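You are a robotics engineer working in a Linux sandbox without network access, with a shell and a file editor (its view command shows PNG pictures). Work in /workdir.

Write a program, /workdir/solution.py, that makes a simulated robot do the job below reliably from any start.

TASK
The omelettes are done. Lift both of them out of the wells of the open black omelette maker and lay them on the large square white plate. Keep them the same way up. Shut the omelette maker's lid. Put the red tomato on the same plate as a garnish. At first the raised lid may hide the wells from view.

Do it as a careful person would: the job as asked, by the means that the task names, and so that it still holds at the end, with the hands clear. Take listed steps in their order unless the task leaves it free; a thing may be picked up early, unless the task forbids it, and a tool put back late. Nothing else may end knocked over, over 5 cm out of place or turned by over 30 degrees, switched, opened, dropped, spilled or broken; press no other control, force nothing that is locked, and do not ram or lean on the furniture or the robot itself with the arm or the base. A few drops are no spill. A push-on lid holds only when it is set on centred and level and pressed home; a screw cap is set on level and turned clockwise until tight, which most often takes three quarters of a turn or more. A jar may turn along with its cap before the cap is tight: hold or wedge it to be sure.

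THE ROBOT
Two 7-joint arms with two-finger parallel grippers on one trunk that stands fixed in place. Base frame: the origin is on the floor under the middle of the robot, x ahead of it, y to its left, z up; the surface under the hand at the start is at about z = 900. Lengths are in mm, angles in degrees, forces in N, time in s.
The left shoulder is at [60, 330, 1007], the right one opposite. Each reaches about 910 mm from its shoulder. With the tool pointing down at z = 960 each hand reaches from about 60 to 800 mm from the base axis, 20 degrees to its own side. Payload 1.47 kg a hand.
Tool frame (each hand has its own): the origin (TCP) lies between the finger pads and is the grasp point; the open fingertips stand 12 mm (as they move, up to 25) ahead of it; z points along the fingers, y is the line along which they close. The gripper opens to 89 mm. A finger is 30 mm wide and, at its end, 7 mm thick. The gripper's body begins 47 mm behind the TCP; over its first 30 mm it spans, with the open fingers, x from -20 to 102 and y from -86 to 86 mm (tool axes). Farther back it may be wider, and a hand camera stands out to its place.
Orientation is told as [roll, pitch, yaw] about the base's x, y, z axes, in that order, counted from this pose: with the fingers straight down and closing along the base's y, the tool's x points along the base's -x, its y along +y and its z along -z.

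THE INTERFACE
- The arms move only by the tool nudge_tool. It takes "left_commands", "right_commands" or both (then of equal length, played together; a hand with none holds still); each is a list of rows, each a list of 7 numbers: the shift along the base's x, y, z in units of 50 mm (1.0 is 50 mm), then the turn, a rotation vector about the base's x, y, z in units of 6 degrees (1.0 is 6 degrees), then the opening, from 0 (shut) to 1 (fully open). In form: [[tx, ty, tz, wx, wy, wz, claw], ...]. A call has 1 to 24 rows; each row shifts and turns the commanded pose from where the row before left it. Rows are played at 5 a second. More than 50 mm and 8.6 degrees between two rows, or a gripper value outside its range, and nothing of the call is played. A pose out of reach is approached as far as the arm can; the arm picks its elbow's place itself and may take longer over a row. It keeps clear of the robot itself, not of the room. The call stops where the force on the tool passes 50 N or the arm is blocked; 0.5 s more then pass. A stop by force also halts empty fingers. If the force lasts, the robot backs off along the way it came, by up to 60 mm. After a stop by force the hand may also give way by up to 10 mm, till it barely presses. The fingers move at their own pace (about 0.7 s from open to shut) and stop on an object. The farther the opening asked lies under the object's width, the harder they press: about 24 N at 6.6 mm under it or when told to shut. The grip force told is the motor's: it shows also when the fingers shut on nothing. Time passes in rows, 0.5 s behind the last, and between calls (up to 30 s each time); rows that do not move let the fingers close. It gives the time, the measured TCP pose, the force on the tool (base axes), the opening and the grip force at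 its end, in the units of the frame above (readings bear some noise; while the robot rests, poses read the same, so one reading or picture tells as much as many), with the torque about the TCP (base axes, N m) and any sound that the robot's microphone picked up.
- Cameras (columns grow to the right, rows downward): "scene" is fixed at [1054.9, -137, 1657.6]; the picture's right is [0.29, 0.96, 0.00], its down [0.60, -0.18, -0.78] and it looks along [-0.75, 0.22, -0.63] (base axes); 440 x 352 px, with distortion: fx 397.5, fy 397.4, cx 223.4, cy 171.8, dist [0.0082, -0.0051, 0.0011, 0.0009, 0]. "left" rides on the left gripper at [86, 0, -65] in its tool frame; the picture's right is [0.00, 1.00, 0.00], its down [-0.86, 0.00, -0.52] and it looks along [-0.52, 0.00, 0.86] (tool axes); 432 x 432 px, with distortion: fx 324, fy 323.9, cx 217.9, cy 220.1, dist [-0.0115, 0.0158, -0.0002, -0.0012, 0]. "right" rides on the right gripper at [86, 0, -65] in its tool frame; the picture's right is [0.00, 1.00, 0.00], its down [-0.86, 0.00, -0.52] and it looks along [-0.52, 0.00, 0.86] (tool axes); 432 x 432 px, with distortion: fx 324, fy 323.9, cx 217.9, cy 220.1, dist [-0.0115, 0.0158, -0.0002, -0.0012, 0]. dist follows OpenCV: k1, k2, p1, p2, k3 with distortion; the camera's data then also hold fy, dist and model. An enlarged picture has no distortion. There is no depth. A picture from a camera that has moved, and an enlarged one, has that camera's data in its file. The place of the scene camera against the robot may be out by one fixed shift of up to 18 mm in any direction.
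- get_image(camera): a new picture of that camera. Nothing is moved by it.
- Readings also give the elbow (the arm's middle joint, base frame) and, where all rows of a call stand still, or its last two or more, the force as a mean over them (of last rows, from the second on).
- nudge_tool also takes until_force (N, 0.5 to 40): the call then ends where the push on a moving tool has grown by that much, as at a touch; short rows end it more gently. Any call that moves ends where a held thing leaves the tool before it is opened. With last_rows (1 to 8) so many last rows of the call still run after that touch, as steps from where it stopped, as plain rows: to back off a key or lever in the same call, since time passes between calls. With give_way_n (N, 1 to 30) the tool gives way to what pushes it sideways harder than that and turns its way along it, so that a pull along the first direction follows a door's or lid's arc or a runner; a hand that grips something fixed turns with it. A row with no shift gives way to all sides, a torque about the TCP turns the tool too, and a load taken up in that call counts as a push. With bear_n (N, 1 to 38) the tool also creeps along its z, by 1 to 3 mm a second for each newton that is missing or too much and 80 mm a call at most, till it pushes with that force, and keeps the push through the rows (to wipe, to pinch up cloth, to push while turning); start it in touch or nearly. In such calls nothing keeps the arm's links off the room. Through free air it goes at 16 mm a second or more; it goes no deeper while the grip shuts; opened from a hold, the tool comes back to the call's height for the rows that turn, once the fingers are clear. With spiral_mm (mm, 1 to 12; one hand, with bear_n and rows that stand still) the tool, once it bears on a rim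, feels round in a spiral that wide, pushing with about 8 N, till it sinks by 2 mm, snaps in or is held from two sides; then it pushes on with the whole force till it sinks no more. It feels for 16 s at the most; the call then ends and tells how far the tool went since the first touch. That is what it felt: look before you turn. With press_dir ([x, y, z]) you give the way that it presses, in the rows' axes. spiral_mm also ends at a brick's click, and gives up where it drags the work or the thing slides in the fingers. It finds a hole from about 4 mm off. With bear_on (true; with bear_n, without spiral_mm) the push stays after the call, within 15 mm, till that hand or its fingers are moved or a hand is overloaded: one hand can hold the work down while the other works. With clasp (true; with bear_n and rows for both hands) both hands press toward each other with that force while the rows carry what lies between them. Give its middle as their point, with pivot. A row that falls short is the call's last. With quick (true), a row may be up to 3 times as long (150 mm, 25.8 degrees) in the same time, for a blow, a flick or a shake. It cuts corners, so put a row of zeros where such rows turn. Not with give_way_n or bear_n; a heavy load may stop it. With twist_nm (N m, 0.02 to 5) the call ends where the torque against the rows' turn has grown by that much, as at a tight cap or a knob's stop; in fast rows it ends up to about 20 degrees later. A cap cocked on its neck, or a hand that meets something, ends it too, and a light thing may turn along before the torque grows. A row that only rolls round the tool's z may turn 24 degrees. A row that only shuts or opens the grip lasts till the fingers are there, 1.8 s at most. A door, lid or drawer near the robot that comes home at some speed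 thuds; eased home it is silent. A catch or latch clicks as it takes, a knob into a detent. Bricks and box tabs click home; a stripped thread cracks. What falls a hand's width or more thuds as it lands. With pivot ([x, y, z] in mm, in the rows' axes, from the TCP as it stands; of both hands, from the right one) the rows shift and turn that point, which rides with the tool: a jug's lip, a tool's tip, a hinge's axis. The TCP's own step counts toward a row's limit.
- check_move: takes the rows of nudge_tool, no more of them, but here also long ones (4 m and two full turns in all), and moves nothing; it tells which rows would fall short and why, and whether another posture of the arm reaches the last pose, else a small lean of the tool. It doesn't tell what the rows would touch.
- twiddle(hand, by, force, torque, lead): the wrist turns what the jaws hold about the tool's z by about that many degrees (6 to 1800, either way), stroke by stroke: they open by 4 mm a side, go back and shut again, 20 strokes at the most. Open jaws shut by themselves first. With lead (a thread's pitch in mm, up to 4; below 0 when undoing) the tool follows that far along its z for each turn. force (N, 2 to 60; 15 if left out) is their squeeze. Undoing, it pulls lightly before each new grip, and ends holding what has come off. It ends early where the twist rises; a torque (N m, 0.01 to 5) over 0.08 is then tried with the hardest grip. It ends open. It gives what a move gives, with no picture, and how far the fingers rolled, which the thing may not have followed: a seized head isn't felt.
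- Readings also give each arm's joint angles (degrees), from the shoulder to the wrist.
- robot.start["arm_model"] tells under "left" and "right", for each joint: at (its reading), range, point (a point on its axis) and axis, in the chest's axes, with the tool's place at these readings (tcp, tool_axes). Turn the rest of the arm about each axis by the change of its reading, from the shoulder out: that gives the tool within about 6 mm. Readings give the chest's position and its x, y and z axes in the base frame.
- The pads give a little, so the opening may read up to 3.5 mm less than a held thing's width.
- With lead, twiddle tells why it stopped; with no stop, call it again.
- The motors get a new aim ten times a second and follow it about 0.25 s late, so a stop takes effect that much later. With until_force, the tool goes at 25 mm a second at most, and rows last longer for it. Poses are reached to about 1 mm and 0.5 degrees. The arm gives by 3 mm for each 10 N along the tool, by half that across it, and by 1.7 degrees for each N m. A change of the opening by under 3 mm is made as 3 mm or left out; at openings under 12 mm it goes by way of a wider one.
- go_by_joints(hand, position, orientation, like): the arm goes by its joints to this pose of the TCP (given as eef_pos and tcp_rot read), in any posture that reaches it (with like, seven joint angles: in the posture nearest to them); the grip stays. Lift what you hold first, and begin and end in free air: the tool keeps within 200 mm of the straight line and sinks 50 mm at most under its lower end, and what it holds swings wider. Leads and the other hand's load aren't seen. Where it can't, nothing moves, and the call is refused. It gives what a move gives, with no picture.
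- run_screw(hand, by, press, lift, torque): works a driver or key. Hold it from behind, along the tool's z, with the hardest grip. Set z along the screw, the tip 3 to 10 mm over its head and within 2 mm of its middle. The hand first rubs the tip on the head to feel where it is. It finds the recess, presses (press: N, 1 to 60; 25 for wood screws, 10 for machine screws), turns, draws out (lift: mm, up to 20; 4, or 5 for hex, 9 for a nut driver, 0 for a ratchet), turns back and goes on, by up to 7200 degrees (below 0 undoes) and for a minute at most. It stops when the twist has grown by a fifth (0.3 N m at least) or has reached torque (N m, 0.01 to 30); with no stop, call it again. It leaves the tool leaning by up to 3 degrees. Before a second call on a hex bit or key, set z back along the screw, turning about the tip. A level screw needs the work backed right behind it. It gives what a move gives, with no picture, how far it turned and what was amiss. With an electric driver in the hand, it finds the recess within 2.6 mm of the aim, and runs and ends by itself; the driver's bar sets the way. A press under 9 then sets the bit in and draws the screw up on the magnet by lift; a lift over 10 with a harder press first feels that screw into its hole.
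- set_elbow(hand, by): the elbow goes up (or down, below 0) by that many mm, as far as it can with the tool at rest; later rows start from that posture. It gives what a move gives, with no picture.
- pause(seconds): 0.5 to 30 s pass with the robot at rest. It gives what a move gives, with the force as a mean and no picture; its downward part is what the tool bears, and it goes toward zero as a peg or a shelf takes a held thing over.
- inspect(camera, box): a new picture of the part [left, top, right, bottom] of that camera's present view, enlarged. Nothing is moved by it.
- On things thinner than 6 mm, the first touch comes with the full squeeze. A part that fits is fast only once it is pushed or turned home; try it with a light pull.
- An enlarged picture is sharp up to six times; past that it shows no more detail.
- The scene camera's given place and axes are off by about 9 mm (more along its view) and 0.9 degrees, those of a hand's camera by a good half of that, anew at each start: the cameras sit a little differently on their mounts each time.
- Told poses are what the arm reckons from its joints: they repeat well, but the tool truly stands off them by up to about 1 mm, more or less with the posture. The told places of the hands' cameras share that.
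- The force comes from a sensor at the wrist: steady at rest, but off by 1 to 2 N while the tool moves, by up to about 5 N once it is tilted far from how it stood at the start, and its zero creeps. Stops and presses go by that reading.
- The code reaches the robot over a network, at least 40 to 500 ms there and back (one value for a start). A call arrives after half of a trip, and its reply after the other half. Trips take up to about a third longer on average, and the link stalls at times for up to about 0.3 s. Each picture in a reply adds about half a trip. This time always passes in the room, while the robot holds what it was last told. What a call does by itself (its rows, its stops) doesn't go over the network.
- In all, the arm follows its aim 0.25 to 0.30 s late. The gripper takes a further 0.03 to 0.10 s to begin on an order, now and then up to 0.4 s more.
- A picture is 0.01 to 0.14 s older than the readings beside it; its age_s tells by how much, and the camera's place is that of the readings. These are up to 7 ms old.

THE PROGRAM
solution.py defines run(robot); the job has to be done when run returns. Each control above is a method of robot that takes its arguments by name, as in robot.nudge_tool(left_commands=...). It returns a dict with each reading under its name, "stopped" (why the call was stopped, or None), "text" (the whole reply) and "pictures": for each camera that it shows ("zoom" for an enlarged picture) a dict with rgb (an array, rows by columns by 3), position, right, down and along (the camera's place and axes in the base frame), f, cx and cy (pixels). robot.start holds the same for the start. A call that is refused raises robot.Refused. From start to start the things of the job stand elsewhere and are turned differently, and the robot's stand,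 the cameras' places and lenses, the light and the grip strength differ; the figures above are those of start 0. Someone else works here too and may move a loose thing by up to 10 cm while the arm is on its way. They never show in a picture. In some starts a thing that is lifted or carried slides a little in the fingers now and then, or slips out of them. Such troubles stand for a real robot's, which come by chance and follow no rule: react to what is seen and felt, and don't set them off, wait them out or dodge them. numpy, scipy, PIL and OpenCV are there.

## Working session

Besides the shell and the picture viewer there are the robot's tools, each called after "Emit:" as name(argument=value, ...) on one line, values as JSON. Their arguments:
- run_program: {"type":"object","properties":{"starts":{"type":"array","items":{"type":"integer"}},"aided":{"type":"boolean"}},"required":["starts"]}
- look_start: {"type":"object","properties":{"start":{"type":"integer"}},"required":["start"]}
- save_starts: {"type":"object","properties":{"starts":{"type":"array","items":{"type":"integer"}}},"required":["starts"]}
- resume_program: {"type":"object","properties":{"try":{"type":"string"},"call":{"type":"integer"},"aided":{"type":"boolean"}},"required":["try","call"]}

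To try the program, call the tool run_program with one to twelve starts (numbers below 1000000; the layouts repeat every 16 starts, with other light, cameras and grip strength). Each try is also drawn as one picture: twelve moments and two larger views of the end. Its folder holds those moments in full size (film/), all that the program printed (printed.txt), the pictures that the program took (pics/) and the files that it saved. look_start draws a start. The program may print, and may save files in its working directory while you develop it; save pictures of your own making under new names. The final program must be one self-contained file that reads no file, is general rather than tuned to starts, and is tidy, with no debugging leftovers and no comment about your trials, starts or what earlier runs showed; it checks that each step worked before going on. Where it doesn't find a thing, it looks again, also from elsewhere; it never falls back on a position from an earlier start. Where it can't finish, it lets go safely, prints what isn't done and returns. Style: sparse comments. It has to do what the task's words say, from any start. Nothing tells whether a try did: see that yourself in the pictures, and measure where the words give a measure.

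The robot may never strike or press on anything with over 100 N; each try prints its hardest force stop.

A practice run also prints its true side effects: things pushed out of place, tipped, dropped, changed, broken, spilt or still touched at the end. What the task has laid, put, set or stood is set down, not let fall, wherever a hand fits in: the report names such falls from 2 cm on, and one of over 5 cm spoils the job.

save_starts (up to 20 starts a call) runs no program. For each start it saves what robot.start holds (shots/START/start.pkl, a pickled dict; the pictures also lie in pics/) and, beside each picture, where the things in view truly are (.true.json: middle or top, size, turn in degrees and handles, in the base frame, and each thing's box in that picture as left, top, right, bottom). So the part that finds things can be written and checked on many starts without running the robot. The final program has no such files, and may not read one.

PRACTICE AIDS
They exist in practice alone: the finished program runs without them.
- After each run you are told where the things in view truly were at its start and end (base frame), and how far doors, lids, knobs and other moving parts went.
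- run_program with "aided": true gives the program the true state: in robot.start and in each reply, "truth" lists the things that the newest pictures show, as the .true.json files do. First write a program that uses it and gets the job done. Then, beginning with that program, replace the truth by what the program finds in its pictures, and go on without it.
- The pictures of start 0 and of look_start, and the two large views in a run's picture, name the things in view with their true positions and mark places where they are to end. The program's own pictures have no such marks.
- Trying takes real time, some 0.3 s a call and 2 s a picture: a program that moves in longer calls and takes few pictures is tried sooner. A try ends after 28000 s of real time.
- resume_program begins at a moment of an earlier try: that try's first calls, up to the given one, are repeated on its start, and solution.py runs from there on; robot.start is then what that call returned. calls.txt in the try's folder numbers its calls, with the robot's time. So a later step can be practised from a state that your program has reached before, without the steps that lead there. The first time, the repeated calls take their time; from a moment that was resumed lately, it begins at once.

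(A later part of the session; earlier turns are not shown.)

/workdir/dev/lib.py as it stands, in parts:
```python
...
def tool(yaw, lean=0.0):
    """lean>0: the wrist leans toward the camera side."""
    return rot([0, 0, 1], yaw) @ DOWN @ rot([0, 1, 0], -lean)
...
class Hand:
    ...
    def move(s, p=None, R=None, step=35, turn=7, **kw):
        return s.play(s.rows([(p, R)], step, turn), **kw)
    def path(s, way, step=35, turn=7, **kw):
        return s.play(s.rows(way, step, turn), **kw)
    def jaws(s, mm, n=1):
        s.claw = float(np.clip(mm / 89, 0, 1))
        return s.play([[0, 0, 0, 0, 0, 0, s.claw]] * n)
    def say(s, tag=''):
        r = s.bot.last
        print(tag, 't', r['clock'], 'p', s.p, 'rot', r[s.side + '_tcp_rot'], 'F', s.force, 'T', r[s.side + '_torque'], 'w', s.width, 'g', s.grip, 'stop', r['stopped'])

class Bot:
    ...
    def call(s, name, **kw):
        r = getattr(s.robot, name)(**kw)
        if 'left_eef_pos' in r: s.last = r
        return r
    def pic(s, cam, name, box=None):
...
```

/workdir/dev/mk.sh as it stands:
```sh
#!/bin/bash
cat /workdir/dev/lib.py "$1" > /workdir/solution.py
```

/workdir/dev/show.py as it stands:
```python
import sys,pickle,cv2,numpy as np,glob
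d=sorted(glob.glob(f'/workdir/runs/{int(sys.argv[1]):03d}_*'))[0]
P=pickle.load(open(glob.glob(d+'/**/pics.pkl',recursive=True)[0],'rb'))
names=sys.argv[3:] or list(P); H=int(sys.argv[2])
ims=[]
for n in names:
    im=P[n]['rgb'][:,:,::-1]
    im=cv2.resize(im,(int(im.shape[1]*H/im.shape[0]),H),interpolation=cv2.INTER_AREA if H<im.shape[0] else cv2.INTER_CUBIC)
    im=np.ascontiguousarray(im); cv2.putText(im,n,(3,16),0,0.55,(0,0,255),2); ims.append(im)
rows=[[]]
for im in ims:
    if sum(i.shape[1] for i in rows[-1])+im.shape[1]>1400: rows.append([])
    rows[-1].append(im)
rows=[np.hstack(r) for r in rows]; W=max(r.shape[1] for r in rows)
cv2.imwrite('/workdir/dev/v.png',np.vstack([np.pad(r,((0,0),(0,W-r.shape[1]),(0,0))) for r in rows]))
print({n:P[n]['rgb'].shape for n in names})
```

View /workdir/dev/v.png

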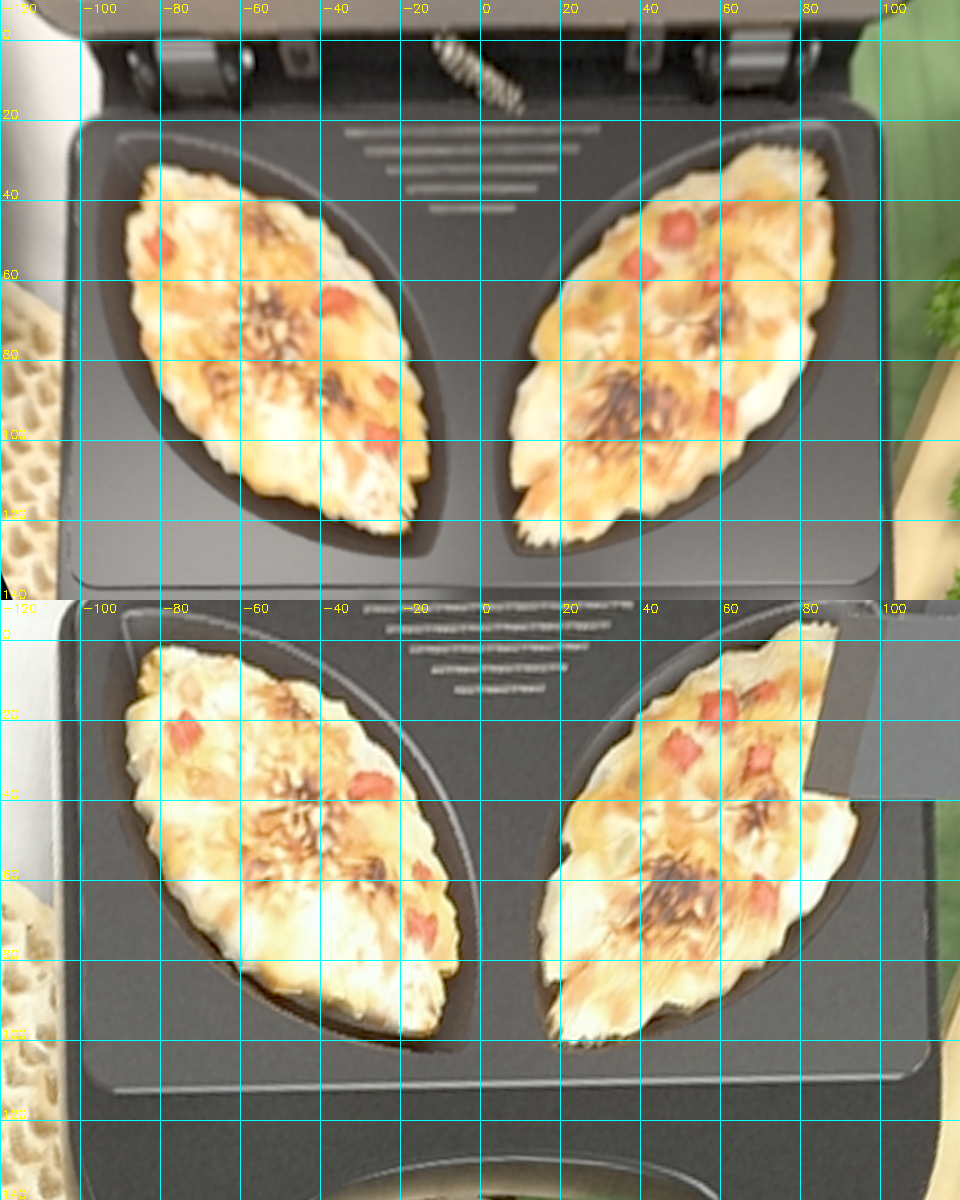

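```bash
cd /workdir; cat >> dev/lib.py <<'E'

def reach(w):
    return 12 + math.sqrt(55 ** 2 - (w / 2 - 9) ** 2) - 42.04
UP = np.array([0, 0, 1.0])
E
cat > dev/e2.py <<'E'

def run(robot):
    b = Bot(robot); L, Rr = b.left, b.right
    r = Rr.move([330, -260, 1266])
    L.path([([400, 230, 1265], tool(80)), ([490, 220, 1235], tool(167, 0)), ([560, 200, 1205], tool(175, 10)), ([600, 190, 1130], tool(185, 8))]); L.say('over'); print(L.q)
    c = np.array([575.5, 163., 0]); R = tool(180 + 21)
    L.claw = 70 / 89
    L.move(c + [0, 0, 1040], R); L.say('above'); print(L.q, b.last['left_elbow'])
    b.pic('left', 'above')
    L.move(c + [0, 0, 990]); L.say('low')
    b.pic('left', 'low')
    L.move(c + [0, 0, 955], step=2, until_force=2); L.say('touch')
    print(b.last['text'][-400:])
    tipz = L.p[2] - reach(L.width); print('tip', tipz)
    b.pic('left', 'touch'); b.pic('scene', 'stouch', [250, 215, 340, 290]); b.pic('scene', 's')
    for w in [67, 64, 61, 58, 55, 52, 49]:
        L.claw = w / 89
        L.move(c + [0, 0, tipz + 1.0 + reach(w)]); L.say('w%d' % w)
        if L.grip > 4: break
    b.pic('left', 'grip'); b.pic('scene', 'sgrip', [250, 215, 340, 290])
    L.move(L.p + 40 * UP, step=5); L.say('lift')
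    p = b.pic('left', 'lift'); b.pic('scene', 'slift', [250, 200, 340, 275])
    print([t for t in p['truth'] if t['name'] == 'omelette'])
E
dev/mk.sh dev/e2.py
```

```text
(no output)
```

Emit:
run_program(starts=[0], aided=true)

```text
start 0: the program ran to its end; ended at 35 s after 23 calls; force stops 0; side effects: none; picture: runs/003_start0/film.png
truly, at the start (base frame, mm): omelette middle [575.0, 162.0, 948.0]; square dinner plate middle [446.0, -34.0, 915.0], turned 89.0 degrees; omelette middle [598.0, 262.0, 948.0]; omelette maker lid middle [489.0, 234.0, 1038.0], turned to 99.0 degrees (shut 0.0, open 99.0); tomato middle [389.0, -233.0, 934.0]; omelette maker switch middle [469.0, 238.0, 1032.0], turned to -11.0 degrees (shut -11.0, open 11.0); spinach leaf middle [546.0, -177.0, 979.0], turned -167.0 degrees; spinach leaf middle [559.0, -184.0, 975.0], turned -8.0 degrees; spinach leaf middle [564.0, -185.0, 970.0], turned -38.0 degrees; spinach leaf middle [554.0, -203.0, 968.0], turned -20.0 degrees; spinach leaf middle [553.0, -179.0, 954.0], turned 68.0 degrees; spinach leaf middle [571.0, -215.0, 984.0], turned 131.0 degrees; spinach leaf middle [595.0, -179.0, 988.0], turned -95.0 degrees; spinach leaf middle [578.0, -153.0, 958.0], turned -119.0 degrees; spinach leaf middle [588.0, -189.0, 978.0], turned -87.0 degrees; spinach leaf middle [599.0, -159.0, 971.0], turned 100.0 degrees
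truly, at the end (base frame, mm): omelette middle [574.0, 163.0, 948.0]; square dinner plate middle [446.0, -34.0, 915.0], turned 89.0 degrees; omelette middle [598.0, 262.0, 948.0]; omelette maker lid middle [489.0, 234.0, 1038.0], turned to 99.0 degrees (shut 0.0, open 99.0); tomato middle [389.0, -233.0, 934.0]; omelette maker middle [620.0, 204.0, 933.0], turned 77.0 degrees; parsley sprig middle [661.0, 375.0, 941.0], turned 92.0 degrees; square cheese bowl middle [735.0, 3.0, 930.0], turned 94.0 degrees; leaf-shaped mat middle [545.0, 409.0, 901.0], its own corners [[761.0, 250.0, 902.0], [696.0, 491.0, 901.0], [455.0, 595.0, 901.0], [424.0, 244.0, 901.0]], 100% lying open; parsley bunch middle [565.0, 443.0, 962.0], turned 90.0 degrees; crocheted raffia mat middle [720.0, -36.0, 902.0], its own corners [[995.0, -98.0, 902.0], [686.0, 243.0, 903.0], [450.0, 29.0, 902.0], [745.0, -299.0, 902.0]], 100% lying open; flat woven place mat middle [821.0, 199.0, 901.0], its own corners [[1030.0, 25.0, 901.0], [904.0, 457.0, 901.0], [614.0, 372.0, 901.0], [740.0, -60.0, 901.0]], 100% lying open; spinach leaf middle [598.0, -144.0, 967.0], turned -65.0 degrees; bamboo chopping board middle [653.0, 450.0, 911.0], turned 145.0 degrees; spinach leaf middle [606.0, -156.0, 975.0], turned 150.0 degrees; spinach leaf middle [578.0, -153.0, 958.0], turned -119.0 degrees
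truly, parts that move: omelette maker lid turns from 0 (shut) to 99 (open) degrees: 99 at the start, 99 to 99 on the way, 99 at the end; omelette maker switch turns from -11 (shut) to 11 (open) degrees: -11 at the start, -11 to -11 on the way, -11 at the end
over t 9.6 p [ 544.9  203.8 1211. ] rot [0.0, -7.7, 173.2] F [-0.4 -0.2  0.2] T [0.03, -0.05, -0.01] w 88.9 g 0.2 stop None
[ 22.   34.2 -25.6  25.8  17.  129.3   2.7]
above t 11.9 p [ 575.3  163.3 1039.6] rot [0.0, -0.3, -159.1] F [-0.2  0.  -0.3] T [-0.01, -0.03, 0.01] w 69.8 g 0.0 stop None
[ 46.6  14.8 -33.6  89.1   8.4  78.9  33. ] [161.9, 265.0, 1279.1]
low t 13.8 p [575.1 162.6 990.2] rot [0.0, -0.3, -159.3] F [-0.1  0.3  0. ] T [-0.05, -0.02, 0.0] w 69.8 g 0.1 stop None
touch t 17.6 p [576.  162.9 971.9] rot [0.1, -0.2, -159.2] F [-0.2  0.3  1. ] T [-0.03, -0.01, 0.0] w 69.8 g 0.1 stop stopped in row 11 (left hand): the force on the tool changed by as much as was asked; the commanded pose now lies on the row's line, as far along as the tool got
25.3, -11.3, 88.9, -5.3, 115.7, -158.5]
right_elbow: [0.9, -383.1, 1293.9]
left joints allow a turn about the tool's z of: [210.0, -170.0]
chest position: [0.0, -0.2, 1007.1]
chest axes: [[1.0, 0.0, 0.0], [0.0, 1.0, 0.0], [0.0, 0.0, 1.0]]
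stopped in row 11 (left hand): the force on the tool changed by as much as was asked; the commanded pose now lies on the row's line, as far along as the tool got
tip 953.4200041220117
w67 t 20.5 p [575.1 162.6 973.7] rot [0.1, -0.2, -159.2] F [-0.1  0.2  0. ] T [-0.03, 0.0, 0.0] w 67.0 g 0.1 stop None
w64 t 22.1 p [575.2 162.6 973.7] rot [0.0, -0.2, -158.7] F [ 0.  -0.1 -0.1] T [0.01, 0.01, 0.0] w 64.1 g 0.1 stop None
w61 t 23.8 p [575.8 163.7 975.4] rot [0.0, -0.2, -158.7] F [ 0.1  0.1 -0.1] T [-0.02, 0.03, 0.01] w 60.8 g 0.0 stop None
w58 t 25.4 p [575.7 162.4 975.3] rot [0.0, -0.2, -158.7] F [ 0.2  0.1 -0.2] T [-0.02, 0.02, -0.01] w 58.0 g 0.1 stop None
w55 t 27.0 p [575.8 163.8 976.4] rot [0.1, -0.2, -158.7] F [ 0.2  0.1 -0.1] T [-0.02, 0.03, 0.0] w 54.7 g 0.0 stop None
w52 t 28.6 p [575.6 162.7 976.4] rot [0.0, -0.2, -158.7] F [0.1 0.1 0. ] T [-0.02, 0.02, 0.0] w 51.8 g 0.0 stop None
w49 t 30.3 p [575.2 162.9 977.8] rot [0.0, -0.2, -158.7] F [0.  0.1 0. ] T [-0.02, 0.01, 0.0] w 49.0 g 0.0 stop None
lift t 34.0 p [ 575.   162.5 1018.1] rot [0.1, -0.2, -158.8] F [ 0.1  0.  -0.1] T [0.01, 0.02, 0.0] w 49.0 g 0.1 stop None
[{'name': 'omelette', 'centre': [574.0, 163.0, 948.0], 'corners': [[526.0, 144.0, 950.0], [575.0, 132.0, 947.0], [623.0, 184.0, 944.0], [573.0, 195.0, 948.0]], 'top_z': 961.0}, {'name': 'omelette', 'centre': [598.0, 262.0, 948.0], 'corners': [[557.0, 297.0, 945.0], [608.0, 220.0, 947.0], [640.0, 228.0, 947.0], [588.0, 305.0, 946.0]], 'top_z': 960.0}]
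```

```bash
cd /workdir; python3 dev/show.py 3 380 above touch grip stouch sgrip s
```

```text
{'above': (432, 432, 3), 'touch': (432, 432, 3), 'grip': (432, 432, 3), 'stouch': (351, 440, 3), 'sgrip': (351, 440, 3), 's': (352, 440, 3)}
```

View /workdir/dev/v.png

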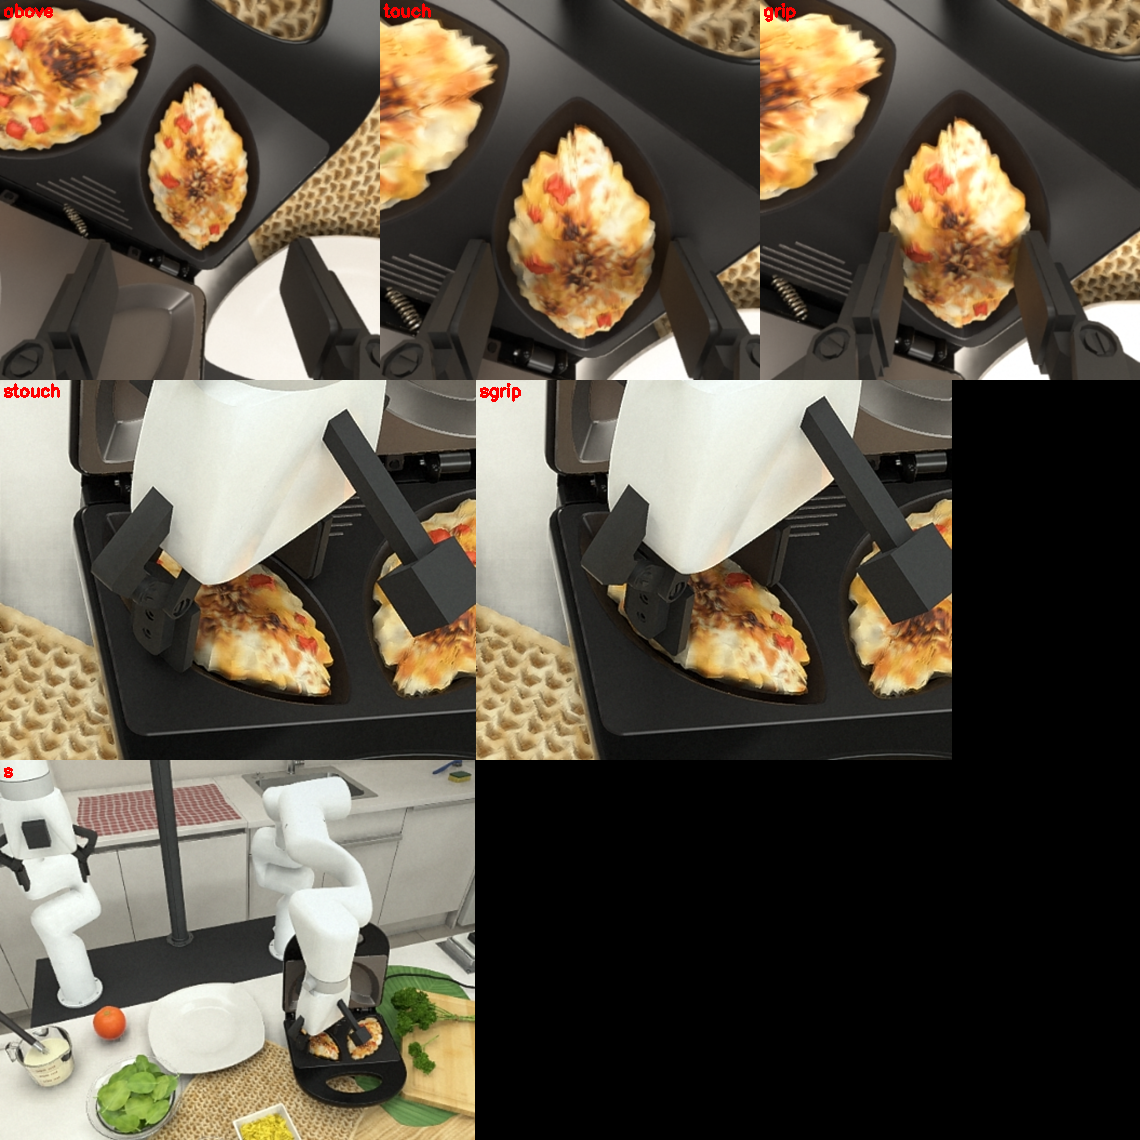

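```bash
cd /workdir; cat runs/003_start0/calls.txt | head -8; cat > dev/e3.py <<'E'

def run(robot):
    b = Bot(robot); L, Rr = b.left, b.right
    c = np.array([575., 163., 0]); R = tool(180 + 21)
    for w in [66, 63, 60, 57, 54, 51, 48, 44, 38, 30, 15]:
        L.claw = w / 89
        L.move(c + [0, 0, 968 + reach(w)], R)
        L.move(L.p - 25 * UP, step=2, until_force=3)
        r = b.last
        print(w, L.width, 'tip %.1f' % (L.p[2] - reach(L.width)), L.p, L.force, r['left_torque'], L.grip)
        p = b.pic('left', 'w%d' % w)
        print([(t['centre'], t['top_z']) for t in p['truth'] if t['name'] == 'omelette'])
        L.move(L.p + 15 * UP)
    L.move(L.p + 40 * UP)
E
dev/mk.sh dev/e3.py
```

```text
1 1.9 s nudge_tool
2 7.6 s nudge_tool
3 9.6 s nudge_tool
4 11.9 s nudge_tool
5 12.3 s get_image
6 13.8 s nudge_tool
7 14.2 s get_image
8 17.6 s nudge_tool
```

Emit:
resume_program(try="003_start0", call=5, aided=true)

```text
start 0: the program ran to its end; ended at 84 s after 45 calls; force stops 0; side effects: none; picture: runs/004_start0/film.png
truly, at the start (base frame, mm): omelette middle [575.0, 162.0, 948.0]; square dinner plate middle [446.0, -34.0, 915.0], turned 89.0 degrees; omelette middle [598.0, 262.0, 948.0]; omelette maker lid middle [489.0, 234.0, 1038.0], turned to 99.0 degrees (shut 0.0, open 99.0); tomato middle [389.0, -233.0, 934.0]; omelette maker switch middle [469.0, 238.0, 1032.0], turned to -11.0 degrees (shut -11.0, open 11.0); spinach leaf middle [546.0, -177.0, 979.0], turned -167.0 degrees; spinach leaf middle [559.0, -184.0, 975.0], turned -8.0 degrees; spinach leaf middle [564.0, -185.0, 970.0], turned -38.0 degrees; spinach leaf middle [554.0, -203.0, 968.0], turned -20.0 degrees; spinach leaf middle [553.0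, -179.0, 954.0], turned 68.0 degrees; spinach leaf middle [571.0, -215.0, 984.0], turned 131.0 degrees; spinach leaf middle [595.0, -179.0, 988.0], turned -95.0 degrees; spinach leaf middle [578.0, -153.0, 958.0], turned -119.0 degrees; spinach leaf middle [588.0, -189.0, 978.0], turned -87.0 degrees; spinach leaf middle [599.0, -159.0, 971.0], turned 100.0 degrees
truly, at the end (base frame, mm): omelette middle [572.0, 162.0, 948.0]; square dinner plate middle [446.0, -34.0, 915.0], turned 89.0 degrees; omelette middle [598.0, 262.0, 948.0]; omelette maker lid middle [489.0, 234.0, 1038.0], turned to 99.0 degrees (shut 0.0, open 99.0); tomato middle [389.0, -233.0, 934.0]; omelette maker middle [620.0, 204.0, 932.0], turned 77.0 degrees; parsley sprig middle [661.0, 375.0, 941.0], turned 92.0 degrees; square cheese bowl middle [735.0, 3.0, 930.0], turned 94.0 degrees; leaf-shaped mat middle [545.0, 409.0, 901.0], its own corners [[761.0, 250.0, 902.0], [696.0, 491.0, 901.0], [455.0, 595.0, 901.0], [424.0, 244.0, 901.0]], 100% lying open; parsley bunch middle [565.0, 443.0, 962.0], turned 90.0 degrees; crocheted raffia mat middle [720.0, -36.0, 902.0], its own corners [[995.0, -98.0, 902.0], [686.0, 243.0, 903.0], [450.0, 29.0, 902.0], [745.0, -299.0, 902.0]], 100% lying open; flat woven place mat middle [821.0, 199.0, 901.0], its own corners [[1030.0, 25.0, 901.0], [904.0, 457.0, 901.0], [614.0, 372.0, 901.0], [740.0, -60.0, 901.0]], 100% lying open; spinach leaf middle [598.0, -144.0, 967.0], turned -65.0 degrees; bamboo chopping board middle [653.0, 450.0, 911.0], turned 145.0 degrees; spinach leaf middle [606.0, -156.0, 975.0], turned 150.0 degrees; spinach leaf middle [578.0, -153.0, 958.0], turned -119.0 degrees
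truly, parts that move: omelette maker lid turns from 0 (shut) to 99 (open) degrees: 99 at the start, 99 to 99 on the way, 99 at the end; omelette maker switch turns from -11 (shut) to 11 (open) degrees: -11 at the start, -11 to -11 on the way, -11 at the end
66 65.9 tip 953.4 [575.7 163.3 972.9] [-0.3  0.5  1.3] [-0.06, 0.0, 0.0] 0.0
[([575.0, 162.0, 948.0], 961.0), ([598.0, 262.0, 948.0], 960.0)]
63 62.6 tip 953.2 [575.8 162.7 973.4] [-0.4  0.4  1.1] [-0.04, -0.02, 0.0] 0.0
[([575.0, 162.0, 948.0], 961.0), ([598.0, 262.0, 948.0], 960.0)]
60 60.1 tip 953.3 [575.6 162.7 974.1] [-0.1  0.6  0.9] [-0.06, 0.02, 0.01] 0.0
[([575.0, 162.0, 948.0], 961.0), ([598.0, 262.0, 948.0], 960.0)]
57 56.9 tip 952.4 [575.8 163.  973.8] [-0.3  0.4  0.7] [0.0, 0.03, 0.01] 0.3
[([575.0, 162.0, 948.0], 961.0), ([598.0, 262.0, 948.0], 960.0)]
54 54.0 tip 951.4 [575.2 162.  973.3] [-0.1 -0.1  0.5] [0.0, 0.03, 0.01] 0.0
[([575.0, 162.0, 948.0], 961.0), ([598.0, 262.0, 948.0], 960.0)]
51 51.1 tip 949.9 [575.5 162.2 972.3] [-0.1 -0.1  0.8] [-0.03, -0.02, 0.0] 0.2
[([575.0, 162.0, 947.0], 961.0), ([598.0, 262.0, 948.0], 960.0)]
48 47.9 tip 948.7 [575.4 162.2 971.6] [0.  0.1 1.4] [-0.05, -0.02, 0.0] 0.7
[([574.0, 162.0, 947.0], 961.0), ([598.0, 262.0, 948.0], 960.0)]
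44 43.9 tip 950.5 [575.4 162.5 973.9] [0.2 0.3 1.9] [-0.06, 0.01, 0.01] 0.3
[([573.0, 162.0, 947.0], 961.0), ([598.0, 262.0, 948.0], 960.0)]
38 38.2 tip 953.7 [575.8 161.9 977.7] [0.2 0.  1.4] [-0.03, 0.02, 0.0] 0.5
[([573.0, 162.0, 947.0], 961.0), ([598.0, 262.0, 948.0], 960.0)]
30 29.9 tip 955.2 [575.7 162.8 979.8] [0.2 0.  1.9] [-0.01, 0.04, 0.01] 0.0
[([572.0, 162.0, 947.0], 960.0), ([598.0, 262.0, 948.0], 960.0)]
15 14.8 tip 955.8 [575.1 162.5 980.7] [0.1 0.  2.3] [-0.01, 0.0, 0.0] 0.1
[([572.0, 162.0, 947.0], 960.0), ([598.0, 262.0, 947.0], 960.0)]
```

```bash
cd /workdir; python3 dev/show.py 4 400 w57 w51 w44
```

```text
{'w57': (432, 432, 3), 'w51': (432, 432, 3), 'w44': (432, 432, 3)}
```

View /workdir/dev/v.png

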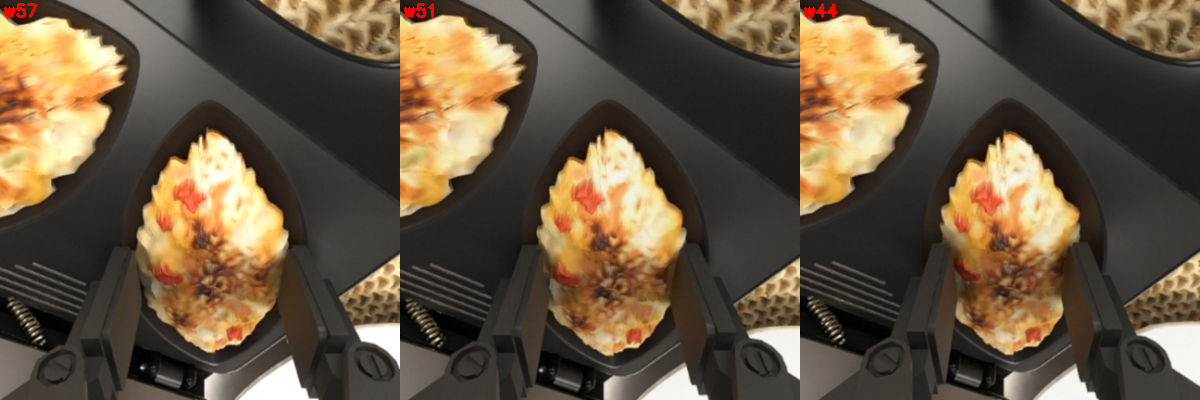

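```bash
cd /workdir; cat > dev/e4.py <<'E'

def run(robot):
    b = Bot(robot); L, Rr = b.left, b.right
    c = np.array([575., 163., 0]); R = tool(180 + 21)
    L.claw = 54 / 89
    L.move(c + [0, 0, 962 + reach(54)], R)
    for w in [54, 51, 48, 45, 42, 39, 36]:
        L.jaws(w)
        L.say('  shut')
        if w >= 42:
            L.move(L.p - 16 * UP, step=2, until_force=3)
        r = b.last
        print(w, L.width, 'tip %.1f' % (L.p[2] - reach(L.width)), L.p, L.force, r['left_torque'], L.grip)
        p = b.pic('left', 'w%d' % w)
        print([(t['centre'], t['top_z']) for t in p['truth'] if t['name'] == 'omelette'])
        if L.grip > 4: break
    L.move(L.p + 50 * UP, step=5); L.say('lift')
    p = b.pic('left', 'lift'); b.pic('scene', 'slift', [250, 200, 340, 275])
    print([t for t in p['truth'] if t['name'] == 'omelette'])
    b.call('pause', seconds=15); L.say('wait')
    p = b.pic('left', 'wait')
    print([t for t in p['truth'] if t['name'] == 'omelette'])
E
dev/mk.sh dev/e4.py
```

```text
(no output)
```

Emit:
resume_program(try="003_start0", call=5, aided=true)

```text
start 0: the program ran to its end; ended at 56 s after 25 calls; force stops 0; side effects: none; picture: runs/005_start0/film.png
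truly, at the start (base frame, mm): omelette middle [575.0, 162.0, 948.0]; square dinner plate middle [446.0, -34.0, 915.0], turned 89.0 degrees; omelette middle [598.0, 262.0, 948.0]; omelette maker lid middle [489.0, 234.0, 1038.0], turned to 99.0 degrees (shut 0.0, open 99.0); tomato middle [389.0, -233.0, 934.0]; omelette maker switch middle [469.0, 238.0, 1032.0], turned to -11.0 degrees (shut -11.0, open 11.0); spinach leaf middle [546.0, -177.0, 979.0], turned -167.0 degrees; spinach leaf middle [559.0, -184.0, 975.0], turned -8.0 degrees; spinach leaf middle [564.0, -185.0, 970.0], turned -38.0 degrees; spinach leaf middle [554.0, -203.0, 968.0], turned -20.0 degrees; spinach leaf middle [553.0, -179.0, 954.0], turned 68.0 degrees; spinach leaf middle [571.0, -215.0, 984.0], turned 131.0 degrees; spinach leaf middle [595.0, -179.0, 988.0], turned -95.0 degrees; spinach leaf middle [578.0, -153.0, 958.0], turned -119.0 degrees; spinach leaf middle [588.0, -189.0, 978.0], turned -87.0 degrees; spinach leaf middle [599.0, -159.0, 971.0], turned 100.0 degrees
truly, at the end (base frame, mm): omelette middle [576.0, 164.0, 948.0]; square dinner plate middle [446.0, -34.0, 915.0], turned 89.0 degrees; omelette middle [598.0, 262.0, 948.0]; omelette maker lid middle [489.0, 234.0, 1038.0], turned to 99.0 degrees (shut 0.0, open 99.0); tomato middle [389.0, -233.0, 934.0]; omelette maker middle [620.0, 204.0, 932.0], turned 77.0 degrees; parsley sprig middle [661.0, 375.0, 941.0], turned 92.0 degrees; square cheese bowl middle [735.0, 3.0, 930.0], turned 94.0 degrees; leaf-shaped mat middle [545.0, 409.0, 901.0], its own corners [[761.0, 250.0, 902.0], [696.0, 491.0, 901.0], [455.0, 595.0, 901.0], [424.0, 244.0, 901.0]], 100% lying open; parsley bunch middle [565.0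, 443.0, 962.0], turned 90.0 degrees; crocheted raffia mat middle [720.0, -36.0, 902.0], its own corners [[995.0, -98.0, 902.0], [686.0, 243.0, 903.0], [450.0, 29.0, 902.0], [745.0, -299.0, 902.0]], 100% lying open; flat woven place mat middle [821.0, 199.0, 901.0], its own corners [[1030.0, 25.0, 901.0], [904.0, 457.0, 901.0], [614.0, 372.0, 901.0], [740.0, -60.0, 901.0]], 100% lying open; bamboo chopping board middle [653.0, 450.0, 911.0], turned 145.0 degrees; spinach leaf middle [598.0, -144.0, 967.0], turned -65.0 degrees; spinach leaf middle [578.0, -153.0, 958.0], turned -119.0 degrees; spinach leaf middle [606.0, -156.0, 975.0], turned 150.0 degrees
truly, parts that move: omelette maker lid turns from 0 (shut) to 99 (open) degrees: 99 at the start, 99 to 99 on the way, 99 at the end; omelette maker switch turns from -11 (shut) to 11 (open) degrees: -11 at the start, -11 to -11 on the way, -11 at the end
1.1 tip 949.9 [575.9 162.2 972.3] [ 0.1 -0.4  0.6] [0.03, 0.03, 0.01] 0.3
[([575.0, 163.0, 948.0], 961.0), ([598.0, 262.0, 948.0], 960.0)]
  shut t 23.1 p [574.8 162.6 972.9] rot [0.1, -0.1, -158.7] F [0.2 0.  0.7] T [0.0, 0.0, 0.0] w 47.2 g 0.6 stop None
48 47.2 tip 947.8 [575.2 162.4 970.8] [ 0.1 -0.1  0.8] [0.01, 0.01, 0.01] 1.2
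[([574.0, 163.0, 947.0], 961.0), ([598.0, 262.0, 948.0], 960.0)]
  shut t 26.6 p [575.5 163.  971.4] rot [0.1, -0.1, -158.7] F [ 0.  -0.2  0.9] T [-0.01, 0.02, 0.01] w 44.6 g 1.6 stop None
45 44.6 tip 946.9 [575.8 162.5 970.2] [0.  0.1 1.2] [-0.03, 0.01, 0.01] 1.2
[([575.0, 163.0, 947.0], 961.0), ([598.0, 262.0, 948.0], 960.0)]
  shut t 30.1 p [575.  162.6 970.7] rot [0.1, 0.0, -158.7] F [0.1 0.  1.1] T [-0.01, -0.01, 0.0] w 41.8 g 1.1 stop None
42 41.8 tip 944.6 [575.2 162.2 968.3] [0.  0.1 1.6] [-0.02, 0.0, 0.0] 1.7
[([574.0, 162.0, 947.0], 962.0), ([598.0, 262.0, 948.0], 960.0)]
  shut t 33.7 p [575.7 162.8 968.9] rot [0.1, -0.1, -158.7] F [-0.1 -0.1  1.3] T [-0.02, 0.01, 0.01] w 38.5 g 1.8 stop None
39 38.5 tip 944.9 [575.7 162.8 968.9] [-0.1 -0.1  1.3] [-0.02, 0.01, 0.01] 1.8
[([574.0, 163.0, 947.0], 962.0), ([598.0, 262.0, 948.0], 960.0)]
  shut t 35.6 p [575.7 163.  968.3] rot [0.1, -0.1, -158.7] F [0.2 0.1 1.5] T [-0.02, 0.05, 0.01] w 35.6 g 2.4 stop None
36 35.6 tip 944.0 [575.7 163.  968.3] [0.2 0.1 1.5] [-0.02, 0.05, 0.01] 2.4
[([574.0, 163.0, 947.0], 963.0), ([598.0, 262.0, 948.0], 960.0)]
lift t 38.2 p [574.9 162.8 999.3] rot [0.2, 0.0, -158.7] F [-0.1  0.1 -0.1] T [-0.02, -0.01, 0.0] w 34.6 g 0.1 stop stopped in row 7 (left hand): the held thing left the tool; the commanded pose is now the measured one
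[{'name': 'omelette', 'centre': [576.0, 164.0, 948.0], 'corners': [[528.0, 152.0, 943.0], [551.0, 132.0, 945.0], [625.0, 176.0, 948.0], [602.0, 196.0, 949.0]], 'top_z': 961.0}, {'name': 'omelette', 'centre': [598.0, 262.0, 948.0], 'corners': [[557.0, 297.0, 945.0], [608.0, 220.0, 947.0], [640.0, 228.0, 947.0], [588.0, 305.0, 946.0]], 'top_z': 960.0}]
wait t 55.4 p [574.9 162.8 999.4] rot [0.1, -0.1, -158.7] F [-0.1  0.2  0. ] T [-0.03, -0.01, 0.0] w 34.6 g 0.0 stop None
[{'name': 'omelette', 'centre': [576.0, 164.0, 948.0], 'corners': [[528.0, 152.0, 943.0], [551.0, 132.0, 945.0], [625.0, 176.0, 948.0], [601.0, 196.0, 949.0]], 'top_z': 961.0}, {'name': 'omelette', 'centre': [598.0, 262.0, 948.0], 'corners': [[557.0, 297.0, 945.0], [608.0, 220.0, 947.0], [640.0, 228.0, 947.0], [588.0, 305.0, 946.0]], 'top_z': 960.0}]
```

```bash
cd /workdir; python3 dev/show.py 5 400 w42 lift slift
```

```text
{'w42': (432, 432, 3), 'lift': (432, 432, 3), 'slift': (351, 440, 3)}
```

View /workdir/dev/v.png

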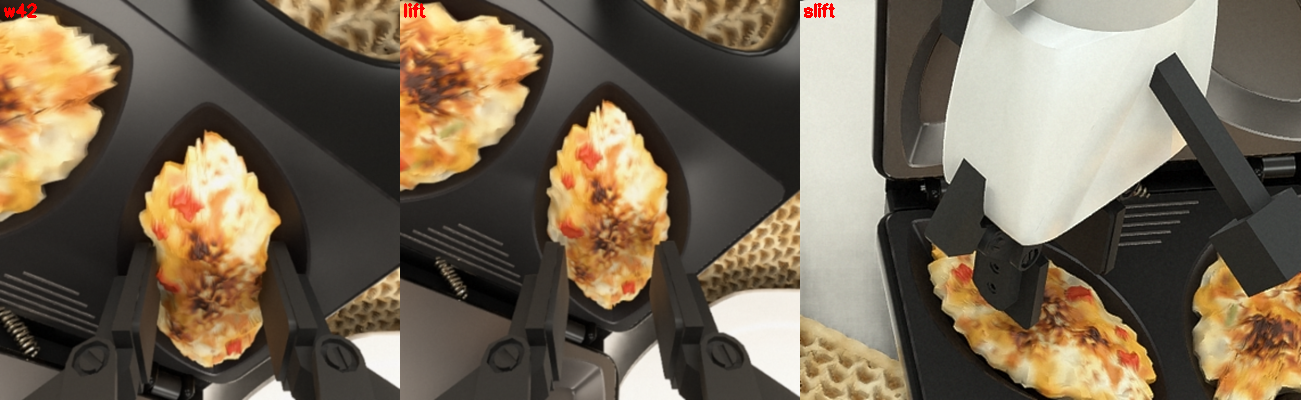

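```bash
cd /workdir; cat > dev/e4.py <<'E'

def om(p):
    return [(t['centre'], t['top_z']) for t in p['truth'] if t['name'] == 'omelette'][:1]
def run(robot):
    b = Bot(robot); L, Rr = b.left, b.right
    c = np.array([575., 163., 0]); R = tool(180 + 21)
    L.claw = 54 / 89
    L.move(c + [0, 0, 962 + reach(54)], R)
    for w in [54, 50, 46, 42, 38, 34, 30, 26]:
        L.jaws(w)
        g = L.grip
        L.move(L.p - 16 * UP, step=2, until_force=5)
        r = b.last
        p = b.pic('left', 'w%d' % w)
        print(w, L.width, 'tip %.1f' % (L.p[2] - reach(L.width)), L.force, g, L.grip, om(p))
        if L.grip > 4.5: break
    L.move(L.p + 50 * UP, step=5); L.say('lift')
    p = b.pic('left', 'lift'); b.pic('scene', 'slift', [250, 200, 340, 275])
    print(om(p))
    b.call('pause', seconds=15); L.say('wait')
    p = b.pic('left', 'wait')
    print(om(p))
E
dev/mk.sh dev/e4.py
```

```text
(no output)
```

Emit:
resume_program(try="003_start0", call=5, aided=true)

```text
start 0: the program ran to its end; ended at 66 s after 30 calls; force stops 0; side effects: omelette is still touched; picture: runs/006_start0/film.png
truly, at the start (base frame, mm): omelette middle [575.0, 162.0, 948.0]; square dinner plate middle [446.0, -34.0, 915.0], turned 89.0 degrees; omelette middle [598.0, 262.0, 948.0]; omelette maker lid middle [489.0, 234.0, 1038.0], turned to 99.0 degrees (shut 0.0, open 99.0); tomato middle [389.0, -233.0, 934.0]; omelette maker switch middle [469.0, 238.0, 1032.0], turned to -11.0 degrees (shut -11.0, open 11.0); spinach leaf middle [546.0, -177.0, 979.0], turned -167.0 degrees; spinach leaf middle [559.0, -184.0, 975.0], turned -8.0 degrees; spinach leaf middle [564.0, -185.0, 970.0], turned -38.0 degrees; spinach leaf middle [554.0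, -203.0, 968.0], turned -20.0 degrees; spinach leaf middle [553.0, -179.0, 954.0], turned 68.0 degrees; spinach leaf middle [571.0, -215.0, 984.0], turned 131.0 degrees; spinach leaf middle [595.0, -179.0, 988.0], turned -95.0 degrees; spinach leaf middle [578.0, -153.0, 958.0], turned -119.0 degrees; spinach leaf middle [588.0, -189.0, 978.0], turned -87.0 degrees; spinach leaf middle [599.0, -159.0, 971.0], turned 100.0 degrees
truly, at the end (base frame, mm): omelette middle [573.0, 163.0, 994.0]; square dinner plate middle [446.0, -34.0, 915.0], turned 89.0 degrees; omelette middle [598.0, 262.0, 948.0]; omelette maker lid middle [489.0, 234.0, 1038.0], turned to 99.0 degrees (shut 0.0, open 99.0); tomato middle [389.0, -233.0, 934.0]; omelette maker middle [620.0, 205.0, 933.0], turned 77.0 degrees; parsley sprig middle [661.0, 375.0, 941.0], turned 92.0 degrees; square cheese bowl middle [735.0, 3.0, 930.0], turned 94.0 degrees; leaf-shaped mat middle [545.0, 409.0, 901.0], its own corners [[761.0, 250.0, 902.0], [696.0, 491.0, 901.0], [455.0, 595.0, 901.0], [424.0, 244.0, 901.0]], 100% lying open; parsley bunch middle [565.0, 443.0, 962.0], turned 90.0 degrees; crocheted raffia mat middle [720.0, -36.0, 902.0], its own corners [[995.0, -98.0, 902.0], [686.0, 243.0, 903.0], [450.0, 29.0, 902.0], [745.0, -299.0, 902.0]], 100% lying open; flat woven place mat middle [821.0, 199.0, 901.0], its own corners [[1030.0, 25.0, 901.0], [904.0, 457.0, 901.0], [614.0, 372.0, 901.0], [740.0, -60.0, 901.0]], 100% lying open; bamboo chopping board middle [653.0, 450.0, 911.0], turned 145.0 degrees; spinach leaf middle [598.0, -144.0, 967.0], turned -65.0 degrees; spinach leaf middle [578.0, -153.0, 958.0], turned -119.0 degrees; spinach leaf middle [606.0, -156.0, 975.0], turned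 150.0 degrees
truly, parts that move: omelette maker lid turns from 0 (shut) to 99 (open) degrees: 99 at the start, 99 to 99 on the way, 99 at the end; omelette maker switch turns from -11 (shut) to 11 (open) degrees: -11 at the start, -11 to -11 on the way, -11 at the end
54 54.0 tip 952.2 [ 0.1 -0.3  1. ] 0.0 0.2 [([575.0, 162.0, 948.0], 961.0)]
50 50.0 tip 948.9 [-0.2 -0.1  1.1] 0.5 0.2 [([575.0, 162.0, 947.0], 961.0)]
46 44.3 tip 945.8 [0.2 0.1 1.5] 0.9 1.4 [([575.0, 162.0, 947.0], 961.0)]
42 41.0 tip 944.3 [-0.1 -0.1  1.5] 1.6 1.6 [([575.0, 162.0, 947.0], 962.0)]
38 37.1 tip 942.6 [-0.2  0.2  1.9] 2.0 1.8 [([575.0, 162.0, 947.0], 963.0)]
34 33.1 tip 940.4 [-0.1 -0.2  1.7] 2.6 2.7 [([574.0, 162.0, 948.0], 964.0)]
30 29.2 tip 939.2 [ 0.  -0.1  2. ] 3.5 2.8 [([574.0, 162.0, 948.0], 964.0)]
26 27.4 tip 939.2 [-0.1 -0.1  1.9] 2.3 3.1 [([574.0, 163.0, 948.0], 965.0)]
lift t 47.7 p [ 574.7  163.3 1013.9] rot [0.2, 0.0, -158.7] F [-0.2  0.3 -0.6] T [-0.04, -0.03, 0.01] w 27.4 g 3.3 stop None
[([574.0, 163.0, 995.0], 1011.0)]
wait t 64.8 p [ 574.7  163.1 1013.6] rot [0.1, 0.0, -158.7] F [-0.1  0.2 -0.6] T [-0.03, -0.01, 0.01] w 27.4 g 2.9 stop None
[([574.0, 163.0, 994.0], 1010.0)]
```

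```bash
cd /workdir; python3 dev/show.py 6 400 lift wait slift
```

```text
{'lift': (432, 432, 3), 'wait': (432, 432, 3), 'slift': (351, 440, 3)}
```

View /workdir/dev/v.png

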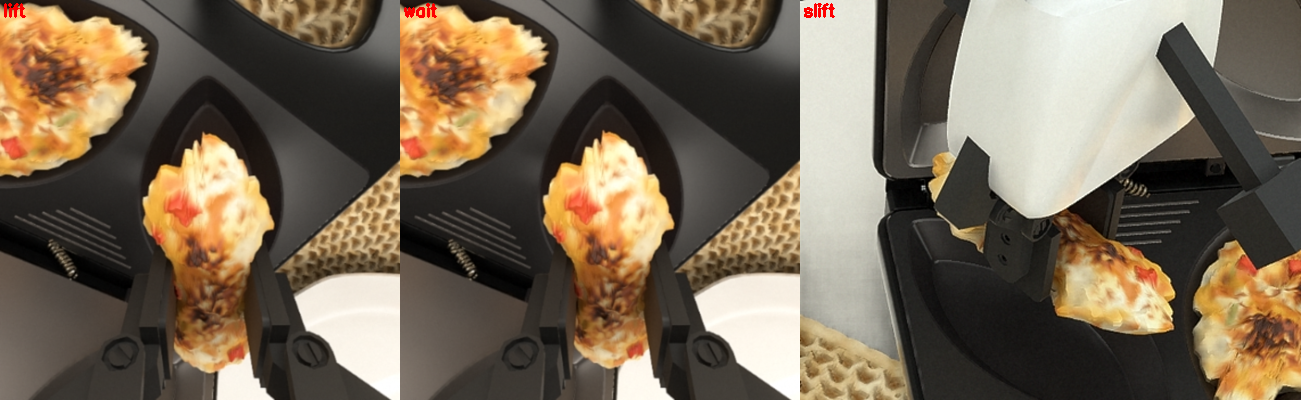

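```bash
cd /workdir; tail -7 runs/006_start0/calls.txt; cat > dev/e5.py <<'E'

def om(p):
    return [(t['centre'], t['top_z'], t['corners']) for t in p['truth'] if t['name'] == 'omelette'][:1]
def run(robot):
    b = Bot(robot); L, Rr = b.left, b.right
    L.claw = 27 / 89
    a = math.radians(-12.8); u = np.array([math.cos(a), math.sin(a), 0]); v = np.array([-u[1], u[0], 0])
    L.move(L.p - 150 * v, step=15); L.say('side')
    c = np.array([446, -34, 0.])
    L.move(c + [0, 68, 990], tool(180), step=15); L.say('over')
    b.pic('left', 'over'); b.pic('right', 'rover')
    L.move(c + [0, 68, 920], step=2, until_force=1.5); L.say('down'); print('tip', L.p[2] - reach(L.width))
    b.pic('left', 'down')
    for w in [37, 47, 57, 67]:
        L.claw = w / 89
        L.move(L.p + 1.0 * UP); L.say('open')
    L.move(L.p + 120 * UP)
    p = b.pic('left', 'placed'); print(om(p))
    L.jaws(0)
    for dx, dy in [(0, 0), (0, -30), (0, -50), (0, -65), (0, -80), (0, -95), (0, -110), (-70, 0), (70, 0), (-60, -60), (-80, -80)]:
        L.move(c + [dx, dy, 965], tool(180 if dy else 90 + 0))
        L.move(L.p - 48 * UP, step=3, until_force=2)
        print(dx, dy, 'tip %.1f' % (L.p[2] - reach(L.width)), L.force)
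        L.move(L.p + 35 * UP)
    L.move(c + [-20, -30, 1100], tool(180))
    for w in [89, 50]:
        L.jaws(w); b.pic('left', 'f%d' % w)
    p = b.pic('scene', 's'); print(om(p))
E
dev/mk.sh dev/e5.py
```

```text
29 44.2 s nudge_tool
30 44.6 s get_image
31 47.7 s nudge_tool
32 48.1 s get_image
33 48.7 s inspect
34 64.8 s pause
35 65.3 s get_image
```

Emit:
resume_program(try="006_start0", call=30, aided=true)

```text
start 0: the program ran to its end; ended at 143 s after 52 calls; force stops 0; side effects: omelette maker was pushed out of place; leaf mat was pushed out of place; picture: runs/007_start0/film.png
truly, at the start (base frame, mm): omelette middle [575.0, 162.0, 948.0]; square dinner plate middle [446.0, -34.0, 915.0], turned 89.0 degrees; omelette middle [598.0, 262.0, 948.0]; omelette maker lid middle [489.0, 234.0, 1038.0], turned to 99.0 degrees (shut 0.0, open 99.0); tomato middle [389.0, -233.0, 934.0]; omelette maker switch middle [469.0, 238.0, 1032.0], turned to -11.0 degrees (shut -11.0, open 11.0); spinach leaf middle [546.0, -177.0, 979.0], turned -167.0 degrees; spinach leaf middle [559.0, -184.0, 975.0], turned -8.0 degrees; spinach leaf middle [564.0, -185.0, 970.0], turned -38.0 degrees; spinach leaf middle [554.0, -203.0, 968.0], turned -20.0 degrees; spinach leaf middle [553.0, -179.0, 954.0], turned 68.0 degrees; spinach leaf middle [571.0, -215.0, 984.0], turned 131.0 degrees; spinach leaf middle [595.0, -179.0, 988.0], turned -95.0 degrees; spinach leaf middle [578.0, -153.0, 958.0], turned -119.0 degrees; spinach leaf middle [588.0, -189.0, 978.0], turned -87.0 degrees; spinach leaf middle [599.0, -159.0, 971.0], turned 100.0 degrees
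truly, at the end (base frame, mm): omelette middle [437.0, -18.0, 922.0]; square dinner plate middle [437.0, -73.0, 915.0], turned 77.0 degrees; omelette middle [597.0, 158.0, 947.0]; omelette maker lid middle [485.0, 168.0, 1038.0], turned to 99.0 degrees (shut 0.0, open 99.0); tomato middle [389.0, -233.0, 934.0]; spinach leaf middle [546.0, -177.0, 979.0], turned -167.0 degrees; spinach leaf middle [559.0, -184.0, 975.0], turned -8.0 degrees; spinach leaf middle [553.0, -179.0, 954.0], turned 68.0 degrees; spinach leaf middle [578.0, -153.0, 958.0], turned -119.0 degrees; spinach leaf middle [554.0, -203.0, 968.0], turned -20.0 degrees; spinach leaf middle [598.0, -144.0, 967.0], turned -65.0 degrees; spinach leaf middle [595.0, -179.0, 988.0], turned -95.0 degrees; spinach leaf middle [599.0, -159.0, 971.0], turned 100.0 degrees; spinach leaf middle [606.0, -156.0, 975.0], turned 150.0 degrees; spinach leaf middle [571.0, -215.0, 984.0], turned 132.0 degrees; spinach leaf middle [588.0, -189.0, 978.0], turned -87.0 degrees
truly, parts that move: omelette maker lid turns from 0 (shut) to 99 (open) degrees: 99 at the start, 99 to 99 on the way, 99 at the end; omelette maker switch turns from -11 (shut) to 11 (open) degrees: -11 at the start, -11 to -11 on the way, -11 at the end
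side t 48.4 p [547.9  27.3 972.6] rot [-0.2, 0.8, -158.5] F [ 1.7 13.8 13.7] T [0.33, 0.02, -0.21] w 26.3 g 11.2 stop None
over t 50.9 p [440.6  23.8 981. ] rot [0.1, -0.9, 179.7] F [ 1.5 -0.8 -0.6] T [0.01, 0.07, -0.07] w 24.8 g 1.6 stop None
down t 53.8 p [441.2  24.  977.7] rot [0.1, -1.0, 179.8] F [ 1.9  0.2 -0.9] T [-0.04, 0.07, -0.1] w 24.8 g 2.4 stop stopped in row 4 (left hand): the force on the tool changed by as much as was asked; the commanded pose now lies on the row's line, as far along as the tool got
tip 952.8451915022923
open t 55.5 p [440.3  23.6 979.9] rot [0.1, -1.0, 179.6] F [ 1.2 -1.8 -0.4] T [-0.02, 0.08, -0.05] w 36.4 g 0.0 stop None
open t 57.1 p [439.5  23.  980.7] rot [0.3, -0.7, 179.5] F [ 0.3 -3.2  0. ] T [-0.04, 0.08, -0.04] w 46.8 g 0.1 stop None
open t 58.8 p [440.   23.  981.8] rot [0.3, -0.8, 179.8] F [-0.9 -2.1  0.6] T [-0.01, 0.06, 0.03] w 56.5 g 0.1 stop None
open t 59.9 p [440.   23.4 982.9] rot [0.4, -0.9, 179.7] F [ 0.6 -3.  -0.1] T [-0.02, 0.07, -0.05] w 65.9 g 0.1 stop None
[([434.0, -15.0, 923.0], 937.0, [[391.0, -25.0, 929.0], [482.0, -30.0, 921.0], [483.0, -15.0, 927.0], [385.0, -1.0, 925.0]])]
0 0 tip 927.7 [ 0.1 -0.1  1.3]
0 -30 tip 910.1 [0.6 0.3 1.1]
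0 -50 tip 909.7 [ 0.1 -0.3  1.2]
0 -65 tip 909.7 [-0.2  0.2  0.9]
0 -80 tip 909.2 [0.  0.1 0.7]
0 -95 tip 910.8 [-0.3  0.6  0.9]
0 -110 tip 915.1 [-0.3  0.3  0.6]
-70 0 tip 917.5 [ 0.5 -0.2  1.1]
70 0 tip 924.1 [0.  0.3 0.7]
-60 -60 tip 911.5 [0.5 0.4 0.6]
-80 -80 tip 918.5 [0.1 0.1 0.3]
[([437.0, -18.0, 922.0], 937.0, [[394.0, -26.0, 929.0], [485.0, -34.0, 921.0], [486.0, -19.0, 926.0], [389.0, -2.0, 924.0]])]
```

```bash
cd /workdir; python3 dev/show.py 7 400 over rover down placed f89 f50
```

```text
{'over': (432, 432, 3), 'rover': (432, 432, 3), 'down': (432, 432, 3), 'placed': (432, 432, 3), 'f89': (432, 432, 3), 'f50': (432, 432, 3)}
```

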